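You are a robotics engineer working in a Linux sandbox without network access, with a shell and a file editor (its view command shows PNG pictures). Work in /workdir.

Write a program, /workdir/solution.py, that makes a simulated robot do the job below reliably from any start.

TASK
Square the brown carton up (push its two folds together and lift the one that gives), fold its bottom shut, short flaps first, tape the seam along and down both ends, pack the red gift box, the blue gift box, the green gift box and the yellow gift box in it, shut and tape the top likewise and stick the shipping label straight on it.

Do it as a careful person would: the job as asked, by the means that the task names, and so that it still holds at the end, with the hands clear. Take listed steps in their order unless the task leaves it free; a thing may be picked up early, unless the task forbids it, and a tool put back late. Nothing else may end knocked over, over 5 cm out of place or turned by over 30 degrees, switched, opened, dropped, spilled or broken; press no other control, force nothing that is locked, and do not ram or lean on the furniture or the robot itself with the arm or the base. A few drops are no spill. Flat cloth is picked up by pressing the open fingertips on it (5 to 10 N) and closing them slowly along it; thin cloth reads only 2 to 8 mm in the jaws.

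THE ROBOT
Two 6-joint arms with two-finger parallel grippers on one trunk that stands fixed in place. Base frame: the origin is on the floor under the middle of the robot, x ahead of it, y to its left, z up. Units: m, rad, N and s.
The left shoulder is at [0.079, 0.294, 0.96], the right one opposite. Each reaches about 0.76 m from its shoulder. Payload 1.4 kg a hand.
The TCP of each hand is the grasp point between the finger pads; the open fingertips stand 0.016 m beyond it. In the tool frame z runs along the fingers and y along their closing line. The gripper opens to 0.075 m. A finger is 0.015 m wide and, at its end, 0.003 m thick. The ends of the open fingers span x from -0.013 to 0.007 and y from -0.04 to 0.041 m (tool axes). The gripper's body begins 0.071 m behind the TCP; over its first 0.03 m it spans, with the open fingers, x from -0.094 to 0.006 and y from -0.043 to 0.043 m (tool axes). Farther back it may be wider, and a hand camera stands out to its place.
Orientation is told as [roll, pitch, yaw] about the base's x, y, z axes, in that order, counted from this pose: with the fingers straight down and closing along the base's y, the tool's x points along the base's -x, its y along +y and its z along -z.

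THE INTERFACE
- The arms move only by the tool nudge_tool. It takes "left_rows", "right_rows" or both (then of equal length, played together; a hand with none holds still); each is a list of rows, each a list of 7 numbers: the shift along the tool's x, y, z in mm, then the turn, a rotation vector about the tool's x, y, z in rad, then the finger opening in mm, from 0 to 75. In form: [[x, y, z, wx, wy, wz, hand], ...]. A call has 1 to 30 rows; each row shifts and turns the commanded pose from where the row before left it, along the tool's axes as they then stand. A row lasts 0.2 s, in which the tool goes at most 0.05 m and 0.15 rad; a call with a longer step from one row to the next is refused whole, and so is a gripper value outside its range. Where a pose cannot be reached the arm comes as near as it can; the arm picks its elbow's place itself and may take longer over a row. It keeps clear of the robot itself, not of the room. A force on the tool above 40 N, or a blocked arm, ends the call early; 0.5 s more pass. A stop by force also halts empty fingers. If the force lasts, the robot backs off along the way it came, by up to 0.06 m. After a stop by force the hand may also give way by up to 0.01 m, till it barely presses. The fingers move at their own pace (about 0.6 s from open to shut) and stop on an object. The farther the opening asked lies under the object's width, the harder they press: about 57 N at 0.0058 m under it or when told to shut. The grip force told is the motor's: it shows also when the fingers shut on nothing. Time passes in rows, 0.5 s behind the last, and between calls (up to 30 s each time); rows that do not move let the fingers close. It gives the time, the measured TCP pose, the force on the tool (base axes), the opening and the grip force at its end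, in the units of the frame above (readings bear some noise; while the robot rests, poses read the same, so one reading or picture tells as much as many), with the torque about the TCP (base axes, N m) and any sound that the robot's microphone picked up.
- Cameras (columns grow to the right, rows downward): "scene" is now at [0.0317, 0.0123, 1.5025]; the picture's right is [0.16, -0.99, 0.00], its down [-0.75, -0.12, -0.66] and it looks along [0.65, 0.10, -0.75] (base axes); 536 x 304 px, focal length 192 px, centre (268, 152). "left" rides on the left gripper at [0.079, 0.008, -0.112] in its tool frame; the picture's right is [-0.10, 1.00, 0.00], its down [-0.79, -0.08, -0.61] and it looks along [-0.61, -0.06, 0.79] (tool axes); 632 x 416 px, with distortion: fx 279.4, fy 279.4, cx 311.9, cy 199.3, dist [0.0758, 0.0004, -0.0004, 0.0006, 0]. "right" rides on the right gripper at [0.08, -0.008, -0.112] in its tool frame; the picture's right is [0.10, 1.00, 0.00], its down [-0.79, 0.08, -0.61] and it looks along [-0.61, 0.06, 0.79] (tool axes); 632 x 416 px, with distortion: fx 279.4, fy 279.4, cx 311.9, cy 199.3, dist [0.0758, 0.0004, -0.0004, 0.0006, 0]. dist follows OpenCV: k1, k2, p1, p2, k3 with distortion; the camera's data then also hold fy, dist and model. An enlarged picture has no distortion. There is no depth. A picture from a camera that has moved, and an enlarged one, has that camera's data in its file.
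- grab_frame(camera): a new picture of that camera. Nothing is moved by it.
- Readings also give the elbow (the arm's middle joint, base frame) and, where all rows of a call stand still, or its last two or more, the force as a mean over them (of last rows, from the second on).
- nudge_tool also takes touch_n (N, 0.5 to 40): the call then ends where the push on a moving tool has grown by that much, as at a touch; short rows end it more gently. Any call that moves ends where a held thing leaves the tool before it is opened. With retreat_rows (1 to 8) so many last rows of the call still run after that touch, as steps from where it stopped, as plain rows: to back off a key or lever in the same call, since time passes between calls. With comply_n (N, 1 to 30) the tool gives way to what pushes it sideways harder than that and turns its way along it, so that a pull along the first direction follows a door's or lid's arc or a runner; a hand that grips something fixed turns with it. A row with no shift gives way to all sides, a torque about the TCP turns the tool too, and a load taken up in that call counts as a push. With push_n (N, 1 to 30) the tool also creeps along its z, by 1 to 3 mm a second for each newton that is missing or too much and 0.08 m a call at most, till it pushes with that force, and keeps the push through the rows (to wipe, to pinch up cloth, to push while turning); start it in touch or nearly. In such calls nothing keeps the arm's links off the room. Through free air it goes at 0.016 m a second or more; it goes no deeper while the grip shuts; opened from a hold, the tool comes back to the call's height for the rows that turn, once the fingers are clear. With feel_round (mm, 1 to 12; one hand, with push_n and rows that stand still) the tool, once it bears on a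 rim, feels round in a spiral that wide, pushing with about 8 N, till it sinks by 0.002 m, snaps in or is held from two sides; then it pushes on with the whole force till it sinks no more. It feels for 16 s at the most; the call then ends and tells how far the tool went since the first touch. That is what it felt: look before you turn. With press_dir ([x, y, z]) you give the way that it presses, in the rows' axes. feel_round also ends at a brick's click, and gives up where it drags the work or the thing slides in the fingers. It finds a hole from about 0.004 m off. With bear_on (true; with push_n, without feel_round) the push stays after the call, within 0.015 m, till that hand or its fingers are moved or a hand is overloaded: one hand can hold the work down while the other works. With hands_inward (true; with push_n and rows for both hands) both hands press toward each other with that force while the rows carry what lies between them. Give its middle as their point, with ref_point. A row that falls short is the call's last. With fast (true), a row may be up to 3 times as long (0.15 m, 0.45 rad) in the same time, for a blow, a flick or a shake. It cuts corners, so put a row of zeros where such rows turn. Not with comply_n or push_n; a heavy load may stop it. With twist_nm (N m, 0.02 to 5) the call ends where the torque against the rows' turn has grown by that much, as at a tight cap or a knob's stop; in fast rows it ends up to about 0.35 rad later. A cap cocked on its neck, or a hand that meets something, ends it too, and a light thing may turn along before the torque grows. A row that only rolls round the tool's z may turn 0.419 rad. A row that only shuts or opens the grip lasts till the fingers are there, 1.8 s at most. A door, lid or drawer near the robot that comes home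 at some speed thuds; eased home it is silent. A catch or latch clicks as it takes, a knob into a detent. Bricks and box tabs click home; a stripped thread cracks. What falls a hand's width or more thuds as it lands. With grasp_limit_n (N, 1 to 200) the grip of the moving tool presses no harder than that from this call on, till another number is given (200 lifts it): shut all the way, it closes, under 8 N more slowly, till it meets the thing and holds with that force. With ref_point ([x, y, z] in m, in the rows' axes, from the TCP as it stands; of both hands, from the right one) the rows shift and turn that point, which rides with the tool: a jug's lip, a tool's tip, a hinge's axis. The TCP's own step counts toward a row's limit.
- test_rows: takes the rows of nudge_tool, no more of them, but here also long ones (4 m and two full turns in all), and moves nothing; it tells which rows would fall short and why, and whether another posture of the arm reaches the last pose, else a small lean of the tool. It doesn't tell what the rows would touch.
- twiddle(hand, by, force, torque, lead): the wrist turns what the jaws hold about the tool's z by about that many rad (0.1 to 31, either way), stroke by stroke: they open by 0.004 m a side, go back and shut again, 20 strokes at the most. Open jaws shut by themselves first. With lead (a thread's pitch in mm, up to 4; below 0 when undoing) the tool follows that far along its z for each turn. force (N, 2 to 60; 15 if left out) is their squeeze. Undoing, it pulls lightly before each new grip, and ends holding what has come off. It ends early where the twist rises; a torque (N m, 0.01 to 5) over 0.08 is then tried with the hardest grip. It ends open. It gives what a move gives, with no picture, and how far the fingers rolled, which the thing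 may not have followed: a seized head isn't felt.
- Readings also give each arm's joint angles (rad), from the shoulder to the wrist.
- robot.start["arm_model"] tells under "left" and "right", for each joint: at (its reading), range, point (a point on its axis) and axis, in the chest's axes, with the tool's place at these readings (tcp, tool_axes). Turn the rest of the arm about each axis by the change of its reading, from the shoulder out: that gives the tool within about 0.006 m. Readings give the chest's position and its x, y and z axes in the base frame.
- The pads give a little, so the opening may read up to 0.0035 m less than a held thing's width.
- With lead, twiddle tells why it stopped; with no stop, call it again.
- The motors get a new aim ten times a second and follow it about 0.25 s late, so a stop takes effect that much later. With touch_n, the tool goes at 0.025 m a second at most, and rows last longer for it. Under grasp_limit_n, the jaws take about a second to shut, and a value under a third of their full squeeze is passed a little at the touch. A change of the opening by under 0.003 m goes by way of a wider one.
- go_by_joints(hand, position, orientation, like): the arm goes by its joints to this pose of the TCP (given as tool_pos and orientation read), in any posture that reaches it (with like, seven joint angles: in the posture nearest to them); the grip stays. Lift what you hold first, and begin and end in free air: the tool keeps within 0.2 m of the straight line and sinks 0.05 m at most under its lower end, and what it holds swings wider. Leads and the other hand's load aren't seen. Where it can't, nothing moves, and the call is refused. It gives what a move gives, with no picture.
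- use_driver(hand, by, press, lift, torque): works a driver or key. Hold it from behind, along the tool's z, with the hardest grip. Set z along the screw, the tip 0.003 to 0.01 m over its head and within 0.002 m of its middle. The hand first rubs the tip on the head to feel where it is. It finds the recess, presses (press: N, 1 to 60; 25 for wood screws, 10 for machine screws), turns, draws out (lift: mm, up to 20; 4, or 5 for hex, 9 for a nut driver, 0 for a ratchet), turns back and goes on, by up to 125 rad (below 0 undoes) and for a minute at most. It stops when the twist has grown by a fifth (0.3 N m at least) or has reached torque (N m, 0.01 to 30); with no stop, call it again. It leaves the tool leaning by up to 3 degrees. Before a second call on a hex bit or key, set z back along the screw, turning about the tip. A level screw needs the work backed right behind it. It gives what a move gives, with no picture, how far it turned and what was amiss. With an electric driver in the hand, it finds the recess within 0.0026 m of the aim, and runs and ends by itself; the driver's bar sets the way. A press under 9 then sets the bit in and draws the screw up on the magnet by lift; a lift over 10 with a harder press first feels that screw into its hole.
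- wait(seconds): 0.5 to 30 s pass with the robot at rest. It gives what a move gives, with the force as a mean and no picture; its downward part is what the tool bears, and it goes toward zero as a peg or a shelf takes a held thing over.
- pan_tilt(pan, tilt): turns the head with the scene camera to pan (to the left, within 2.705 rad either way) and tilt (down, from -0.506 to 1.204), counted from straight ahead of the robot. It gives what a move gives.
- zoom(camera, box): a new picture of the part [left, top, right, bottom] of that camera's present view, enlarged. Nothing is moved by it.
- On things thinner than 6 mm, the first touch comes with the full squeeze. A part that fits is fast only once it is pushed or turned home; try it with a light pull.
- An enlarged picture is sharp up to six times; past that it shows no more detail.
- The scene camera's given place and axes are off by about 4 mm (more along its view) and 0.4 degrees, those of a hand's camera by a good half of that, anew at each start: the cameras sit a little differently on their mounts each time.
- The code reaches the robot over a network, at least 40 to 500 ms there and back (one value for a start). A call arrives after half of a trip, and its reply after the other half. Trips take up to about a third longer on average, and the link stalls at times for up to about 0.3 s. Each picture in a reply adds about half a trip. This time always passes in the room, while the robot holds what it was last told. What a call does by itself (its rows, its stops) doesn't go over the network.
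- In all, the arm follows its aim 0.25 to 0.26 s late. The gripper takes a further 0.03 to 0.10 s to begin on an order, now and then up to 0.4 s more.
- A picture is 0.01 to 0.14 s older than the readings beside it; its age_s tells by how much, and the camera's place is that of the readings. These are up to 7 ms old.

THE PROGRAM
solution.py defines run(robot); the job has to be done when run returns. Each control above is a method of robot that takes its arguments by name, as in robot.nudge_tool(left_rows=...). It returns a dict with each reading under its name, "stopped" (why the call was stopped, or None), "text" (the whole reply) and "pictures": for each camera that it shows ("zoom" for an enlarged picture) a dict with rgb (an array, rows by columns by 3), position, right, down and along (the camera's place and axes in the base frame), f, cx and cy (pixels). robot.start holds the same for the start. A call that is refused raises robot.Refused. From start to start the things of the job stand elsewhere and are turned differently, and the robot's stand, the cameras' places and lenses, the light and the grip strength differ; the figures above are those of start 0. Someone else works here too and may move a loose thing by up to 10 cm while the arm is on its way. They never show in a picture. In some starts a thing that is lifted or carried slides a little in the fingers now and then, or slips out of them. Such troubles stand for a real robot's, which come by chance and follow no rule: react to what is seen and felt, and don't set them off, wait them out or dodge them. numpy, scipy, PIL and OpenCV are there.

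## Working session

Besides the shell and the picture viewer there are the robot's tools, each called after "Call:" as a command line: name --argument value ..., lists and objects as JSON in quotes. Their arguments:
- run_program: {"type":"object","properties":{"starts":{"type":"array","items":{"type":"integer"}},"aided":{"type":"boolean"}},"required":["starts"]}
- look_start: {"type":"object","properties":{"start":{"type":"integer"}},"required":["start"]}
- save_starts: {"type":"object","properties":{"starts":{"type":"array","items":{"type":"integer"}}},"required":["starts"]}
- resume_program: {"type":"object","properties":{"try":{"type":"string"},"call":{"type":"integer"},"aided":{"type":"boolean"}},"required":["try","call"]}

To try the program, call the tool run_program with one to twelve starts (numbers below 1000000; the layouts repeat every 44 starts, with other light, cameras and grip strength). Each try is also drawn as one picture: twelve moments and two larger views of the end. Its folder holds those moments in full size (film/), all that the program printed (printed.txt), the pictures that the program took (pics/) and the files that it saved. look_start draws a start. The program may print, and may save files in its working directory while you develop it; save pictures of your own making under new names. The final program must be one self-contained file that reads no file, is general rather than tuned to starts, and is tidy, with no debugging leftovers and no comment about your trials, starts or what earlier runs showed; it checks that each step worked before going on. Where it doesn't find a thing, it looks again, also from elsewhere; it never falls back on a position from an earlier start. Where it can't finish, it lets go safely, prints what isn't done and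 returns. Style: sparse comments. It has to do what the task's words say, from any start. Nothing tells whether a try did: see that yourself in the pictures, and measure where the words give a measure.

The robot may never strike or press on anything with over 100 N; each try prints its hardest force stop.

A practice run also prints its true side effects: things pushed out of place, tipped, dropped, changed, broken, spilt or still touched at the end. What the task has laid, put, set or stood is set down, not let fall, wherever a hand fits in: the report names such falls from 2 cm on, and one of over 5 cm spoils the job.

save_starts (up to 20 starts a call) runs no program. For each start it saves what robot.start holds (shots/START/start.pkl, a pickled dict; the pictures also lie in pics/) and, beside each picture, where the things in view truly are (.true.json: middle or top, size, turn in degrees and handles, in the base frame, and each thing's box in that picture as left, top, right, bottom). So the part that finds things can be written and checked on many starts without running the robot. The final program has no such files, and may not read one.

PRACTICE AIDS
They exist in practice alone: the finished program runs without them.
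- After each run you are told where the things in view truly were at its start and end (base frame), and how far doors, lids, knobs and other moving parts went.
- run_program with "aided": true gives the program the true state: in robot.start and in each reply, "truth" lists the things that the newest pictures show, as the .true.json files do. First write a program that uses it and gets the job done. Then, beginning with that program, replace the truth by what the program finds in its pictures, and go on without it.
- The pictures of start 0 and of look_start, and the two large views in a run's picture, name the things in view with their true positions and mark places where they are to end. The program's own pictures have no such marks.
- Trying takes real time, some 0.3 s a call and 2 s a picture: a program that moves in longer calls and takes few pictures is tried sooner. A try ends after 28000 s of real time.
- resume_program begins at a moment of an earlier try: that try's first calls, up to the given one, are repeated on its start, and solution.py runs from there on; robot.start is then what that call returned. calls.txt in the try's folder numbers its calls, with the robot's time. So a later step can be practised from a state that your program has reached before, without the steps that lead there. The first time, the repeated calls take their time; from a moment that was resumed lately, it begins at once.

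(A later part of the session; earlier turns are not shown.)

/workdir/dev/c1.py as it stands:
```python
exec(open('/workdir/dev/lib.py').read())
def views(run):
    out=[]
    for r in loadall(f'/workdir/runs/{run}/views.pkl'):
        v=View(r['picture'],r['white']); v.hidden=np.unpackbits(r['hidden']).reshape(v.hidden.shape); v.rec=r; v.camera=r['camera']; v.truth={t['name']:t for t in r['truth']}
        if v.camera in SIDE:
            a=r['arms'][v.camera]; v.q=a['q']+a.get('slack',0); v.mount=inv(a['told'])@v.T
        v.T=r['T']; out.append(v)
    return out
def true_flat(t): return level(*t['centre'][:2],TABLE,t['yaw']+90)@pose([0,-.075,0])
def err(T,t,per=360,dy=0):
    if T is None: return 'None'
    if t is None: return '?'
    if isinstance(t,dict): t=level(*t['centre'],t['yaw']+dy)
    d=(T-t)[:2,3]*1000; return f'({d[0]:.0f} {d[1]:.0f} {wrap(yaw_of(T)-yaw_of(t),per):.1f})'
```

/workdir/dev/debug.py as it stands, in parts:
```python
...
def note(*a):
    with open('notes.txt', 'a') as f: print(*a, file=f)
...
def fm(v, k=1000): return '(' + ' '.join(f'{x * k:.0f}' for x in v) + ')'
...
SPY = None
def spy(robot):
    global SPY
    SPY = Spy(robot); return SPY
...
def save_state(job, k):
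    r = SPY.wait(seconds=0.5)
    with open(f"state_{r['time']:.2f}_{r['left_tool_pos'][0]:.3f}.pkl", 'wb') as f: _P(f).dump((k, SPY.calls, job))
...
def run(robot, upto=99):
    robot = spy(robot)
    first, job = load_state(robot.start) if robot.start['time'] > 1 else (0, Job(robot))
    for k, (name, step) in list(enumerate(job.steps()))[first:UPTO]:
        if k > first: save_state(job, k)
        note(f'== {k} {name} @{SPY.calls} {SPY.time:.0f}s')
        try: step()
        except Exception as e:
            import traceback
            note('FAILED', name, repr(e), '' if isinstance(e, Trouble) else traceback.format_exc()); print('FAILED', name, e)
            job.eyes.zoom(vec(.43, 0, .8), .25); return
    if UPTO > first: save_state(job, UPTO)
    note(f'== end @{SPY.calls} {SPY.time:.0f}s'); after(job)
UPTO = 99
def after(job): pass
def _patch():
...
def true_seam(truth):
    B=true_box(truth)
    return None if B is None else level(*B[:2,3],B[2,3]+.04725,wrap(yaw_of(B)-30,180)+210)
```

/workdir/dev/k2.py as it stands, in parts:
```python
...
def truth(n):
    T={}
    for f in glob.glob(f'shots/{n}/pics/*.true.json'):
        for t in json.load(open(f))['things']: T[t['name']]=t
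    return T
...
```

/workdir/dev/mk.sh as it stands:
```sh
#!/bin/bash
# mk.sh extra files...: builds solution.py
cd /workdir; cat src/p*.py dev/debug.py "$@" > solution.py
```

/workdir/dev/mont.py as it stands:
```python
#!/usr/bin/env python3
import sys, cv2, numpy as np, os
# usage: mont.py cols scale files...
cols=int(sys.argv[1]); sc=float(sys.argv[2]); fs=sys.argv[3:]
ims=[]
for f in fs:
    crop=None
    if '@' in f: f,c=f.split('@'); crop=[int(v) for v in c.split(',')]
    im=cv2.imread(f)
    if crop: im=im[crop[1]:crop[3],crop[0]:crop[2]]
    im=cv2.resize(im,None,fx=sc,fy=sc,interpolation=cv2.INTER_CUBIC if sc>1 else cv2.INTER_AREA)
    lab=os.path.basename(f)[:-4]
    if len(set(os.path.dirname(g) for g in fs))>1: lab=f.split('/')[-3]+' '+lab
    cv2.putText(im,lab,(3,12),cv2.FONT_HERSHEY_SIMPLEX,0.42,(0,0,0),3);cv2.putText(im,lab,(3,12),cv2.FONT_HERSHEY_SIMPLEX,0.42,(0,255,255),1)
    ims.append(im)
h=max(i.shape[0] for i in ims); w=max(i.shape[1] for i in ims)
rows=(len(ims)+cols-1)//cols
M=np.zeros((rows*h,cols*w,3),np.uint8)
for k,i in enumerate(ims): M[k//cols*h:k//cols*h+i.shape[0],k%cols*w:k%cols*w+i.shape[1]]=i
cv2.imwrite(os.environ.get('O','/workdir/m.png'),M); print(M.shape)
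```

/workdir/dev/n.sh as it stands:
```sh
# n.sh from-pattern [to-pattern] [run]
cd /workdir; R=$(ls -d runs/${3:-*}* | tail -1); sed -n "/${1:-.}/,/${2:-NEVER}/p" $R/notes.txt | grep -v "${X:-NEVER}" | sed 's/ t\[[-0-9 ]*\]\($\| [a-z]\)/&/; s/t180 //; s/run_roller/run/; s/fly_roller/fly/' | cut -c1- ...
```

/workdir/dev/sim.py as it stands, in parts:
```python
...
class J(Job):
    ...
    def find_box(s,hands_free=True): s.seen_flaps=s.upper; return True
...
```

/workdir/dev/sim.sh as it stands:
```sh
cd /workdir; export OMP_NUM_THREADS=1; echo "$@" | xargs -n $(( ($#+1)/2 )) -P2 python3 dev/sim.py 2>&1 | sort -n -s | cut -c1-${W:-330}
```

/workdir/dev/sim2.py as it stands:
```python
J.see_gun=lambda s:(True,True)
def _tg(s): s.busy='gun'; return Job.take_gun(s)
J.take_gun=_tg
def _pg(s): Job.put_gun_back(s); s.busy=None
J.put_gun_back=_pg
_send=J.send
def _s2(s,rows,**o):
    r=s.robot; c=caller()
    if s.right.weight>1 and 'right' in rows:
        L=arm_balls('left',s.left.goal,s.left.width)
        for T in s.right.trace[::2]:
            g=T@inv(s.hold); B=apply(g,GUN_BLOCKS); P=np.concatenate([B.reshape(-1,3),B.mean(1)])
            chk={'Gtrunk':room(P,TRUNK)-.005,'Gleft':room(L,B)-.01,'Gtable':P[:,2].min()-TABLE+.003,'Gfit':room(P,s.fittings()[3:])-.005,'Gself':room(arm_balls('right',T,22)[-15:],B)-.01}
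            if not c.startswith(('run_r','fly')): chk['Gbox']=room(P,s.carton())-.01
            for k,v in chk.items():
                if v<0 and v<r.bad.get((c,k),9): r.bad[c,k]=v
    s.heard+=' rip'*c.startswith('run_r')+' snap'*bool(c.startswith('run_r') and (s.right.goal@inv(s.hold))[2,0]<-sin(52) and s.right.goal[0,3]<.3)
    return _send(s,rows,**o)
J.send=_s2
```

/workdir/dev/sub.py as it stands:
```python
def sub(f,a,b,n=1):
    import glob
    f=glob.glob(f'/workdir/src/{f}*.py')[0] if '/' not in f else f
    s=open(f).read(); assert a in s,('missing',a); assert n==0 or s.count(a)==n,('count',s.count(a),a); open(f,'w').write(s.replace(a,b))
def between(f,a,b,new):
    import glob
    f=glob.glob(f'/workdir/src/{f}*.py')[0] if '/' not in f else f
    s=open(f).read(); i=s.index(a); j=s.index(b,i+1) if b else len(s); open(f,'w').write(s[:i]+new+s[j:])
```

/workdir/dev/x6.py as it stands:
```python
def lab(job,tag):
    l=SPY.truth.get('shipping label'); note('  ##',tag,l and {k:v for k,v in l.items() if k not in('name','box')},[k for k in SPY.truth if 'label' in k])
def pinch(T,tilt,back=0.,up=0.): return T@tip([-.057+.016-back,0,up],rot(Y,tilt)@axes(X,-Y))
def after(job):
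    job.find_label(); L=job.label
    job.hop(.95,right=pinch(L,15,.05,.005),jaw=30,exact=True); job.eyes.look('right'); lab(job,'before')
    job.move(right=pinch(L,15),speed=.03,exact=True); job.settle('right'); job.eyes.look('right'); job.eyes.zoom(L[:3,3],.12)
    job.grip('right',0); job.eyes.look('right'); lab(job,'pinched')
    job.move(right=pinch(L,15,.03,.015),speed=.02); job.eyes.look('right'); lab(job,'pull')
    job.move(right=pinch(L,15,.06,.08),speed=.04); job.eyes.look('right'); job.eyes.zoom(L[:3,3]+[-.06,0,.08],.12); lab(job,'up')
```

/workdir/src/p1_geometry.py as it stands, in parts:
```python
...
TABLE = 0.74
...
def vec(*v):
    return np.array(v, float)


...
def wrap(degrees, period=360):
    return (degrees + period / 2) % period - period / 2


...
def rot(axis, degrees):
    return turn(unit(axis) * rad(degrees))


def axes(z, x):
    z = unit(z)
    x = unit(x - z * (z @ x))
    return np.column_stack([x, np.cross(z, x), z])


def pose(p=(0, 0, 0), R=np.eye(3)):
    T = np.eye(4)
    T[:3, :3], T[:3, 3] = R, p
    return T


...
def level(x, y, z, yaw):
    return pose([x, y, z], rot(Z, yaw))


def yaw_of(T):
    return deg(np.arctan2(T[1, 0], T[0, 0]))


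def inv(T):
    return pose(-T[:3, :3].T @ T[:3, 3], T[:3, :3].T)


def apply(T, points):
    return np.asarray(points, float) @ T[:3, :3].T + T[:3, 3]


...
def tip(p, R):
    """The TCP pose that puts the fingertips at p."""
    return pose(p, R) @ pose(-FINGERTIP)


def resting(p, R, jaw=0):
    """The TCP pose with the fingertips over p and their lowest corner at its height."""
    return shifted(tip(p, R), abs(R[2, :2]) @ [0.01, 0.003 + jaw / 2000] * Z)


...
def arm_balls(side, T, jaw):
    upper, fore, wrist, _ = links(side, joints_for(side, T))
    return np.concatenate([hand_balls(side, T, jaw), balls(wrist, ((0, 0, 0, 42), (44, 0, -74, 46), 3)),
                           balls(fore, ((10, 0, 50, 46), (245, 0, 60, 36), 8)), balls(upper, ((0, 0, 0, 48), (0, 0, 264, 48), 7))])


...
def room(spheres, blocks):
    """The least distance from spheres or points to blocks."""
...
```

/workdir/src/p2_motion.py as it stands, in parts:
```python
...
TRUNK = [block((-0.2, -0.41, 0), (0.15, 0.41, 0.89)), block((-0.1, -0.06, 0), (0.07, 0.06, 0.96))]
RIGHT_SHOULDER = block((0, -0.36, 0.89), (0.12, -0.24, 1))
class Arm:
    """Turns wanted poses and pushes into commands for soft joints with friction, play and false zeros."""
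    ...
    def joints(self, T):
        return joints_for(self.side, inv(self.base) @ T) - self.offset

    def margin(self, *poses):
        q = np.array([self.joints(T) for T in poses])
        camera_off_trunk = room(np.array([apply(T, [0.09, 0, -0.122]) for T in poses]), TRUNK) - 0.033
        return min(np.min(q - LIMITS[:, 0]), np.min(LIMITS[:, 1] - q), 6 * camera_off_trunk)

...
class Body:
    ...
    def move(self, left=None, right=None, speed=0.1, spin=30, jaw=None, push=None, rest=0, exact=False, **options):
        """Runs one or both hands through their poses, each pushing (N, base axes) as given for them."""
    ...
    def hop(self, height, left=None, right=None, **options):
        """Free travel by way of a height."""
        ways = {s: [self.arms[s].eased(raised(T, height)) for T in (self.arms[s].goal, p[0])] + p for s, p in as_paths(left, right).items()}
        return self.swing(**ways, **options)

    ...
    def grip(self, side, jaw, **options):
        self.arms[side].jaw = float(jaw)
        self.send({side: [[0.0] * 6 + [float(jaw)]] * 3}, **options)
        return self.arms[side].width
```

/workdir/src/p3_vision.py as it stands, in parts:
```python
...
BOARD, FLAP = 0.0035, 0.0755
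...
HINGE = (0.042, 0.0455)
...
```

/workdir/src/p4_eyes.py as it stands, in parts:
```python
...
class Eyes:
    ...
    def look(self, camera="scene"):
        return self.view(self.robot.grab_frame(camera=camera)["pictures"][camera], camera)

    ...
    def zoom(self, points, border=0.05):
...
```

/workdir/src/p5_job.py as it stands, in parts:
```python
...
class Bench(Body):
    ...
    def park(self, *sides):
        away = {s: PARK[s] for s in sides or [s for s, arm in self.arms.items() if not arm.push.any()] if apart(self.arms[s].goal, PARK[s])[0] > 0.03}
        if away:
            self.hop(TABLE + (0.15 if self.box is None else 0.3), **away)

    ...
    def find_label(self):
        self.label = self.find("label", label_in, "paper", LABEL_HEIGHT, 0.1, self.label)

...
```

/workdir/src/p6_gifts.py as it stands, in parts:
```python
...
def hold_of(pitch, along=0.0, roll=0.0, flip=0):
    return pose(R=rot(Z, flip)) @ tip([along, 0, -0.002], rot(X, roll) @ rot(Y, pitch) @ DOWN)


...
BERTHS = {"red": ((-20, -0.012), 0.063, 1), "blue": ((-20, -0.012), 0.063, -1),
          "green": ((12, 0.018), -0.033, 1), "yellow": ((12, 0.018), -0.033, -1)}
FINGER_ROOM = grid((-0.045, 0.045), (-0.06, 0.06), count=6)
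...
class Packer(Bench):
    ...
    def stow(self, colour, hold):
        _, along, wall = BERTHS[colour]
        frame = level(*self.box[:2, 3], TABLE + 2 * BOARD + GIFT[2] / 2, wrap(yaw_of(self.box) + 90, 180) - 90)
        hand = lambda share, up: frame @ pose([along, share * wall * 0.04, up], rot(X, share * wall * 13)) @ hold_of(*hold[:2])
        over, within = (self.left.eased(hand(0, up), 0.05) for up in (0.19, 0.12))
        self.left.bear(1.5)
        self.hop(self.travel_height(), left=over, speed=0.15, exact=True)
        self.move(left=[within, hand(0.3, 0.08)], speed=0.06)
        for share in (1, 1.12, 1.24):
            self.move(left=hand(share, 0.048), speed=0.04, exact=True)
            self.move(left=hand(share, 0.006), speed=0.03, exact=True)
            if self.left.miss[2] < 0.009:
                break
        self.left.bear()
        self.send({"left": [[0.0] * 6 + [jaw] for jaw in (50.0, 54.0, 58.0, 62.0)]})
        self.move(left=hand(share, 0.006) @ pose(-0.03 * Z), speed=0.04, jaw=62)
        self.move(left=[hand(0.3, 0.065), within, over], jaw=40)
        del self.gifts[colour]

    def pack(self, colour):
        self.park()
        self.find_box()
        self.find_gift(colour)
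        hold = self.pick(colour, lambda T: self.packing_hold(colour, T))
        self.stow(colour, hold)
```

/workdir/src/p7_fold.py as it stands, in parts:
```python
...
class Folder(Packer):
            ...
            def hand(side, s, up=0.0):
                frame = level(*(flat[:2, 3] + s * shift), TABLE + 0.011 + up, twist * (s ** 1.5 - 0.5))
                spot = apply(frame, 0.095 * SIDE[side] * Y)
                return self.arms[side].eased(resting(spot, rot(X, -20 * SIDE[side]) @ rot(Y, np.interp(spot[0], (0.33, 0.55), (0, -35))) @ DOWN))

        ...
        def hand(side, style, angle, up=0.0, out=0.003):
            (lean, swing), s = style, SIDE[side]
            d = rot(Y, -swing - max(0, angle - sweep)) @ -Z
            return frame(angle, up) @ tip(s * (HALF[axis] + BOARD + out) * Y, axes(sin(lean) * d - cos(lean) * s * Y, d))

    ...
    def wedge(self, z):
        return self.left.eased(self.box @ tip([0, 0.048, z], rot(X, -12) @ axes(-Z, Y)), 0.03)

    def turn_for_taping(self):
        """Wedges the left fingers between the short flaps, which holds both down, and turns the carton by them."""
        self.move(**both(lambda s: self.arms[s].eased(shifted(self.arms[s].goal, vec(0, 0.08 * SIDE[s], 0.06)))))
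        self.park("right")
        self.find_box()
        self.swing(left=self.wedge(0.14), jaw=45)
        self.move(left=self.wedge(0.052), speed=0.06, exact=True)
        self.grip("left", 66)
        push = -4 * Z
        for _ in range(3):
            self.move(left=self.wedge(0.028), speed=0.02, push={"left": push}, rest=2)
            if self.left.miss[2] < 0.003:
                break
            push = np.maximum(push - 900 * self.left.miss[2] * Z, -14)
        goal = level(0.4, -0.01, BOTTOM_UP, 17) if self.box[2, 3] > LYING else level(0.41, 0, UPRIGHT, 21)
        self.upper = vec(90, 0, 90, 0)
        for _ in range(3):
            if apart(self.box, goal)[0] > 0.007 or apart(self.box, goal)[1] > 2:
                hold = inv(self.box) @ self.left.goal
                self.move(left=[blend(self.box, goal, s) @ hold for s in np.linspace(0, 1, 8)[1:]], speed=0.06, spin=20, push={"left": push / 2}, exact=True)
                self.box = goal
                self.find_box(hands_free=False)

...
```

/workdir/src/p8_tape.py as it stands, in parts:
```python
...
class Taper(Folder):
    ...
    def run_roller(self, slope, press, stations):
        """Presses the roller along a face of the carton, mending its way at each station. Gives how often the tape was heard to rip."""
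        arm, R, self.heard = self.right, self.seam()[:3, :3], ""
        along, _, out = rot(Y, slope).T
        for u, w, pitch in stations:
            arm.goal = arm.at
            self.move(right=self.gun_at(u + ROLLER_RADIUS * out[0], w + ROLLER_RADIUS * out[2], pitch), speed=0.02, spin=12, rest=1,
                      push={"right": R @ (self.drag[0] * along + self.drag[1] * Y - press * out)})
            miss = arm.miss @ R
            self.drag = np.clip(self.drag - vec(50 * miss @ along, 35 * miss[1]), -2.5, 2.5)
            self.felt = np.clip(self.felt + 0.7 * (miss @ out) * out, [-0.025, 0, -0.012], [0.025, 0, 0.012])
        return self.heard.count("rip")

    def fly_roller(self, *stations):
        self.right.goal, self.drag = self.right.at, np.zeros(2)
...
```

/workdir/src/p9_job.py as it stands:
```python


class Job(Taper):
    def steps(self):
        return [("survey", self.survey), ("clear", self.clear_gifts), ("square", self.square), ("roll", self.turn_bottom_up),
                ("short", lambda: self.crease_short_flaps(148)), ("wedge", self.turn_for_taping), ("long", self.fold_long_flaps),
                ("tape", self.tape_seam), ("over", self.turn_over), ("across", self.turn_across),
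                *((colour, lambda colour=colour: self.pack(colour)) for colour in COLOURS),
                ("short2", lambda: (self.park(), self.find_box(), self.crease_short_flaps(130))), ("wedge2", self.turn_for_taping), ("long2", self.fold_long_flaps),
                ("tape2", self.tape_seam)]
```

```bash
cd /workdir && cat > /tmp/e.py <<'E'
exec(open('/workdir/dev/sub.py').read())
sub('p6','(12, 0.018), -0.033','(5, 0.02), -0.032',2)
sub('p6','tip([along, 0, -0.002]','tip([along, 0, 0.003]')
sub('p6','hand(share, 0.006)','hand(share, 0.008)',2)
sub('p6','wall * 13','wall * 12')
between('p7','        push = -4 * Z\n','        goal = level(0.4','''        self.move(left=self.wedge(0.028), speed=0.02, rest=1)
        self.move(left=self.wedge(0.028), jaw=min(self.left.width + 0.8, 62.8), push={"left": -4 * Z}, rest=4)
''')
sub('p7','push={"left": push / 2}','push={"left": -3 * Z}')
sub('p8','''            self.felt = np.clip(self.felt + 0.7 * (miss @ out) * out, [-0.025, 0, -0.012], [0.025, 0, 0.012])
''','''            self.felt = np.clip(self.felt + 0.7 * (miss @ out) * out, [-0.025, 0, -0.012], [0.025, 0, 0.012])
            if "snap" in self.heard:
                break
''')
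E
python3 /tmp/e.py; cat > /tmp/a.py <<'E'
exec(open('dev/c1.py').read())
st=pickle.load(open('shots/1/start.pkl','rb')); L=Arm('left',st); R=Arm('right',st)
for x,yaw in ((.40,21),(.385,15),(.385,27)):
 top=level(x,0,.835,yaw)
 for v in (-.03,.03):
  for tilt in (25,35,45):
    o=[]
    for back,up in ((0,.09),(0,.005),(.03,.01),(.04,.04)):
      H=top@tip([-.041-back,v,up],rot(Y,tilt)@axes(X,-Y)); S=arm_balls('right',H,10)
      o.append(f"{R.margin(H):.2f}/{room(S[:-15],TRUNK+[RIGHT_SHOULDER])*1000:3.0f}")
    print(x,yaw,v,tilt,' '.join(o),R.joints(H).round(2))
E
python3 /tmp/a.py
```

```text
0.4 21 -0.03 25 0.50/ 84 0.44/ 12 0.35/  5 0.33/ 29 [ 1.12  0.2   2.72 -0.79  2.24 -1.19]
0.4 21 -0.03 35 0.65/106 0.53/ 49 0.44/ 37 0.45/ 50 [ 1.08  0.08  2.6  -0.36  2.14 -1.11]
0.4 21 -0.03 45 0.83/122 0.67/ 82 0.58/ 64 0.60/ 63 [ 1.03  0.05  2.45 -0.03  2.02 -1.06]
0.4 21 0.03 25 0.68/ 65 0.51/  5 0.35/ -2 0.35/ 11 [ 1.28  0.31  2.52 -0.61  2.37 -1.07]
0.4 21 0.03 35 0.83/ 89 0.59/ 36 0.44/ 24 0.47/ 30 [ 1.23  0.22  2.41 -0.23  2.25 -0.98]
0.4 21 0.03 45 0.97/106 0.71/ 68 0.56/ 42 0.61/ 45 [ 1.18  0.2   2.27  0.08  2.11 -0.92]
0.385 15 -0.03 25 0.56/ 65 0.44/  5 0.27/ -2 0.28/  9 [ 1.24  0.22  2.64 -0.59  2.42 -1.01]
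0.385 15 -0.03 35 0.71/ 94 0.53/ 37 0.37/ 25 0.41/ 34 [ 1.19  0.12  2.52 -0.21  2.29 -0.91]
0.385 15 -0.03 45 0.87/110 0.65/ 69 0.50/ 48 0.55/ 49 [ 1.13  0.1   2.39  0.09  2.14 -0.87]
0.385 15 0.03 25 0.58/ 52 0.35/ -3 0.18/-11 0.21/ -6 [ 1.35  0.35  2.4  -0.39  2.5  -0.89]
0.385 15 0.03 35 0.72/ 82 0.44/ 29 0.29/ 16 0.35/ 21 [ 1.3   0.28  2.29 -0.05  2.36 -0.79]
0.385 15 0.03 45 0.86/ 99 0.56/ 58 0.42/ 32 0.49/ 37 [ 1.25  0.27  2.16  0.21  2.2  -0.75]
0.385 27 -0.03 25 0.41/ 74 0.34/  9 0.24/  2 0.22/ 25 [ 1.1   0.15  2.83 -0.89  2.13 -1.27]
0.385 27 -0.03 35 0.57/ 95 0.44/ 46 0.34/ 34 0.35/ 39 [ 1.06  0.    2.7  -0.44  2.04 -1.2 ]
0.385 27 -0.03 45 0.75/111 0.58/ 76 0.49/ 51 0.51/ 53 [ 1.02 -0.03  2.55 -0.08  1.95 -1.17]
0.385 27 0.03 25 0.56/ 55 0.50/ -3 0.34/-10 0.35/  1 [ 1.29  0.24  2.65 -0.73  2.29 -1.15]
0.385 27 0.03 35 0.71/ 76 0.58/ 29 0.43/ 17 0.47/ 15 [ 1.24  0.13  2.53 -0.32  2.18 -1.06]
0.385 27 0.03 45 0.89/ 93 0.69/ 50 0.55/ 24 0.60/ 32 [ 1.19  0.11  2.39  0.    2.06 -1.01]
```

```bash
cd /workdir && cat > src/p8z_label.py <<'E'


# ---------------------------------------------------------------- the label

PINCH = vec(-0.042, 0, 0)


def pinch(T, tilt, back=0.0, up=0.0):
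    return T @ tip(PINCH + [-back, 0, up], rot(Y, tilt) @ axes(X, -Y))


class Labeller(Taper):
    def take_label(self):
        self.find_label()
        T = self.label
        self.hop(TABLE + 0.21, right=pinch(T, 18, 0.05, 0.01), jaw=40, exact=True)
        self.move(right=pinch(T, 18, 0, 0.005), speed=0.03, exact=True)
        self.grip("right", 0)
        self.move(right=[pinch(T, 18, 0.03, 0.02), pinch(T, 20, 0.06, 0.09)], speed=0.03)

    def label_place(self):
        return self.box @ pose([0, -0.031, HINGE[1] + BOARD / 2])

    def stick_label(self):
        self.take_label()
        T = self.label_place()
        finger = lambda x, y, up=0.0: T @ resting([x, y, up], rot(X, -35) @ axes(-Z, Y))
        self.hop(TABLE + 0.2, right=pinch(T, 22, -0.015, 0.085), speed=0.12, exact=True)
        self.spy("hover")
        self.move(right=pinch(T, 22, -0.015, 0.052), speed=0.03)
        self.spy("touch")
        self.move(right=[pinch(T, 27, -0.007, 0.033), pinch(T, 32, -0.003, 0.016)], speed=0.02, exact=True)
        self.spy("laid")
        self.hop(TABLE + 0.2, left=finger(0.045, 0, 0.02), jaw=0)
        self.move(left=finger(0.045, 0), speed=0.03, push={"left": -4 * Z}, rest=2)
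        self.spy("pressed")
        self.move(left=finger(0.005, 0), speed=0.03, push={"left": -4 * Z}, rest=2)
        self.grip("right", 12)
        self.spy("opened")
        self.move(right=pinch(T, 32, 0.03, 0.02), speed=0.015)
        self.spy("out")
        self.move(right=pinch(T, 40, 0.04, 0.08))
        self.park("right")
        self.move(left=finger(-0.055, 0), speed=0.03, push={"left": -4 * Z}, rest=2)
        self.move(left=finger(-0.055, 0, 0.03))
        self.park("left")
        self.spy("one")
        self.hop(TABLE + 0.2, left=finger(0.045, 0, 0.02), jaw=0)
        for y in (0.026, -0.026):
            self.move(left=[finger(0.05, y, 0.02), finger(0.05, y), finger(-0.055, y), finger(-0.055, y, 0.02)], speed=0.04, push={"left": [0 * Z, -4 * Z, -4 * Z, 0 * Z]})
        self.park("left")
        self.spy("done")
E
sed -i 's/class Job(Taper)/class Job(Labeller)/; s/("tape2", self.tape_seam)\]/("tape2", self.tape_seam), ("label", self.stick_label)]/' src/p9_job.py
cat >> dev/debug.py <<'E'
def _lab(job,tag):
    job.eyes.look('right'); l=SPY.truth.get('shipping label'); job.eyes.zoom(job.label_place()[:3,3],.08); l=SPY.truth.get('shipping label',l); S=true_seam(SPY.last.get('truth',[]))
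    if l and S is not None: note('  ##',tag,fm(apply(inv(S),l['centre'])),'yaw',round(wrap(l['yaw']+90-yaw_of(S),180)),l['tilt'],l['foot_top_z'])
Job.spy=_lab
E
echo "J.spy=lambda *a:None" >> dev/sim2.py;  SKIP=clear W=900 dev/sim.sh 1 | grep -v True; echo 'def after(job): pass' > dev/x6.py; dev/mk.sh dev/x6.py
```

```text
1 [ 0.42 -0.07] rbgy 873s 311c cpu8  fold_long_flap:205/arms10 take_label:17/rfeeder-8 take_label:19/rfeeder2
```

Call:
resume_program --try "044_start1" --call 512 --aided true

```text
start 1: the program ran to its end; ended at 1095 s after 0 calls; force stops 0; side effects: none; picture: runs/045_start1/film.png
truly, at the start (base frame, m): brown carton middle [0.46, -0.015, 0.742], turned -90.0 degrees; red gift box middle [0.641, 0.076, 0.756], turned -118.0 degrees; brown carton inside top [0.42, -0.015, 0.818], turned -90.0 degrees; blue gift box middle [0.428, 0.309, 0.756], turned 133.0 degrees; green gift box middle [0.363, 0.186, 0.756], turned -14.0 degrees; yellow gift box middle [0.493, 0.156, 0.756], turned -106.0 degrees; shipping label middle [0.68, -0.37, 0.815], turned -90.0 degrees; brown carton back bottom flap middle [0.376, -0.165, 0.751], turned to 0.0 degrees (shut 90.0, open 0.0); brown carton front bottom flap middle [0.376, -0.015, 0.742], turned to 0.0 degrees (shut 90.0, open 0.0); brown carton left bottom flap middle [0.38, 0.02, 0.748], turned to 0.0 degrees (shut 90.0, open 0.0); brown carton back wall middle [0.46, -0.165, 0.751], turned to 178.0 degrees (shut 90.0, open 0.0); brown carton left wall middle [0.46, 0.02, 0.748], turned to 2.0 degrees (shut 90.0, open 0.0); brown carton back top flap middle [0.544, -0.165, 0.751], turned to 0.0 degrees (shut 90.0, open 0.0); brown carton front top flap middle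 [0.544, -0.015, 0.742], turned to 0.0 degrees (shut 90.0, open 0.0); brown carton left top flap middle [0.54, 0.02, 0.748], turned to 0.0 degrees (shut 90.0, open 0.0)
truly, at the end (base frame, m): brown carton middle [0.368, 0.071, 0.787], turned 22.0 degrees; shipping label middle [0.68, -0.37, 0.815], turned -90.0 degrees
truly, parts that move: brown carton back bottom flap turns from 90 (shut) to 0 (open) degrees: 0 at the start, 0 to 90 on the way, 90 at the end; brown carton front bottom flap turns from 90 (shut) to 0 (open) degrees: 0 at the start, 0 to 0 on the way, 0 at the end; brown carton left bottom flap turns from 90 (shut) to 0 (open) degrees: 0 at the start, 0 to 89.7 on the way, 89.7 at the end; brown carton back wall turns from 90 (shut) to 0 (open) degrees: 178 at the start, 87.6 to 178 on the way, 87.8 at the end; brown carton left wall turns from 90 (shut) to 0 (open) degrees: 2 at the start, 2 to 92.4 on the way, 92.2 at the end; brown carton back top flap turns from 90 (shut) to 0 (open) degrees: 0 at the start, -0.4 to 90.3 on the way, 90.2 at the end; brown carton front top flap turns from 90 (shut) to 0 (open) degrees: 0 at the start, -2.2 to 90.3 on the way, 90.3 at the end; brown carton left top flap turns from 90 (shut) to 0 (open) degrees: 0 at the start, -2 to 124.4 on the way, 90 at the end
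```

```bash
cd /workdir; cat > /tmp/e.py <<'E'
exec(open('/workdir/dev/sub.py').read())
sub('/workdir/dev/debug.py',"    for k, (name, step) in list(","    first = FIRST or first\n    for k, (name, step) in list(")
sub('/workdir/dev/debug.py',"save_state(job, UPTO)","save_state(job, min(UPTO, len(job.steps())))")
sub('/workdir/dev/debug.py',"UPTO = 99\n","UPTO, FIRST = 99, 0\n")
sub('p8z','        self.take_label()\n','        self.find_box()\n        self.take_label()\n')
E
python3 /tmp/e.py; echo 'FIRST=18
def after(job): pass' > dev/x6.py; dev/mk.sh dev/x6.py
```

```text
(no output)
```

Call:
resume_program --try "044_start1" --call 512 --aided true

```text
start 1: the program ran to its end; ended at 1176 s after 41 calls; force stops 0; side effects: none; picture: runs/046_start1/film.png
truly, at the start (base frame, m): brown carton middle [0.46, -0.015, 0.742], turned -90.0 degrees; red gift box middle [0.641, 0.076, 0.756], turned -118.0 degrees; brown carton inside top [0.42, -0.015, 0.818], turned -90.0 degrees; blue gift box middle [0.428, 0.309, 0.756], turned 133.0 degrees; green gift box middle [0.363, 0.186, 0.756], turned -14.0 degrees; yellow gift box middle [0.493, 0.156, 0.756], turned -106.0 degrees; shipping label middle [0.68, -0.37, 0.815], turned -90.0 degrees; brown carton back bottom flap middle [0.376, -0.165, 0.751], turned to 0.0 degrees (shut 90.0, open 0.0); brown carton front bottom flap middle [0.376, -0.015, 0.742], turned to 0.0 degrees (shut 90.0, open 0.0); brown carton left bottom flap middle [0.38, 0.02, 0.748], turned to 0.0 degrees (shut 90.0, open 0.0); brown carton back wall middle [0.46, -0.165, 0.751], turned to 178.0 degrees (shut 90.0, open 0.0); brown carton left wall middle [0.46, 0.02, 0.748], turned to 2.0 degrees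 (shut 90.0, open 0.0); brown carton back top flap middle [0.544, -0.165, 0.751], turned to 0.0 degrees (shut 90.0, open 0.0); brown carton front top flap middle [0.544, -0.015, 0.742], turned to 0.0 degrees (shut 90.0, open 0.0); brown carton left top flap middle [0.54, 0.02, 0.748], turned to 0.0 degrees (shut 90.0, open 0.0)
truly, at the end (base frame, m): brown carton middle [0.314, 0.038, 0.787], turned 5.0 degrees; shipping label middle [0.324, -0.068, 0.835], turned -84.0 degrees; brown carton back top flap middle [0.319, -0.078, 0.833], turned to 90.2 degrees (shut 90.0, open 0.0)
truly, parts that move: brown carton back bottom flap turns from 90 (shut) to 0 (open) degrees: 0 at the start, 0 to 0 on the way, 0 at the end; brown carton front bottom flap turns from 90 (shut) to 0 (open) degrees: 0 at the start, 0 to 0 on the way, 0 at the end; brown carton left bottom flap turns from 90 (shut) to 0 (open) degrees: 0 at the start, 0 to 0 on the way, 0 at the end; brown carton back wall turns from 90 (shut) to 0 (open) degrees: 178 at the start, 87.8 to 178 on the way, 87.8 at the end; brown carton left wall turns from 90 (shut) to 0 (open) degrees: 2 at the start, 2 to 92.2 on the way, 92.2 at the end; brown carton back top flap turns from 90 (shut) to 0 (open) degrees: 0 at the start, 0 to 90.2 on the way, 90.2 at the end; brown carton front top flap turns from 90 (shut) to 0 (open) degrees: 0 at the start, 0 to 90.3 on the way, 90.2 at the end; brown carton left top flap turns from 90 (shut) to 0 (open) degrees: 0 at the start, 0 to 90 on the way, 89.9 at the end
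```

```bash
cd /workdir; X="park" bash dev/n.sh | sed 's/ b\[[-0-9 ]*\]//; s/ t\[[-0-9 ]*\]//; s/ t0 w9.//'; R=$(ls -d runs/*|tail -1); L=($(ls $R/pics/*right.png)); Z=($(ls $R/pics/*zoom.png));  python3 dev/mont.py 4 0.62 ${Z[2]} ${Z[4]} ${Z[-2]} ${Z[-1]}  ${L[1]}@50,0,586,304 ${L[2]}@50,0,586,304 ${L[4]}@50,0,586,304 ${L[5]}@50,0,586,304
```

```text
resumed /workdir/runs/044_start1/state_1093.00_0.339.pkl 1095.0
== 18 label @512 1095s
   box True (392 2 788) 23 c88 (90 86 90 89) | 
   found label (681 -363 815) 0
 #515 take_label:1442 r(586 -371 819) e(-2 -7 -6) F(-1 0 -0) w40 B(394 -2 788) y21
 #516 take_label:1443 r(639 -370 821) e(1 -6 1) F(0 -1 1) w40 
 #517 take_label:1444 r(641 -370 826) e(2 -6 6) F(-1 0 0) w0 
 #518 take_label:1445 r(579 -366 904) e(1 -2 -1) F(3 0 -2) w0 B(394 -2 788) y21
 #519 stick_label:1455 r(381 -39 916) e(3 -2 -4) F(1 0 0) w0 B(395 -2 787) y21
  ## hover (-10 29 56) yaw 2 37 [0.858, 0.922]
 #522 stick_label:1457 r(378 -44 879) e(-1 -7 -8) F(0 0 2) w0 B(394 -1 787) y21
  ## touch (-10 32 26) yaw 2 29 [0.835, 0.886]
 #525 stick_label:1459 r(370 -45 850) e(2 -3 -0) F(1 0 -0) w0 B(394 -1 787) y21
  ## laid (-6 29 12) yaw 2 1 [0.835, 0.858]
 #528 stick_label:1461 l(438 -4 849) e(-7 5 -12) F(0 0 0) w0 B(394 -1 787) y21
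 #529 stick_label:1462 l(441 -7 842) e(-4 3 2) F(-2 3 12) w0 B(394 -1 787) y21
  ## pressed (-6 29 12) yaw 2 3 [0.835, 0.858]
 #532 stick_label:1464 l(435 -11 841) e(27 14 1) F(5 -0 4) w0 B(393 -2 787) y21
 #533 stick_label:1465 r(370 -45 850) e(2 -3 -1) F(0 1 -1) w12 B(393 -2 787) y21
  ## opened (-6 29 10) yaw 1 1 [0.834, 0.853]
 #536 stick_label:1467 r(337 -62 848) e(-0 -7 -7) F(2 1 -2) w12 B(393 -2 787) y21
  ## out (-4 29 2) yaw 1 1 [0.834, 0.837]
 #539 stick_label:1469 r(331 -56 916) e(3 2 1) F(0 2 -1) w12 B(393 -2 787) y21
 #541 stick_label:1471 l(379 -39 841) e(26 9 1) F(6 -0 4) w0 B(389 -5 787) y21
 #542 stick_label:1472 l(361 -42 861) e(8 5 -9) F(-0 -1 -1) w0 B(388 -4 787) y21
 #546 stick_label:1475 l(437 -3 848) e(-8 6 -12) F(-0 -0 2) w0 B(388 -4 787) y21
 #547 stick_label:1477 l(350 -18 855) e(7 6 -6) F(0 -1 -2) w0 B(368 -18 787) y21
 #549 stick_label:1477 l(368 -65 852) e(5 7 -9) F(0 -0 -3) w0 B(318 -39 787) y5
== end @553 1176s
(376, 1328, 3)
```

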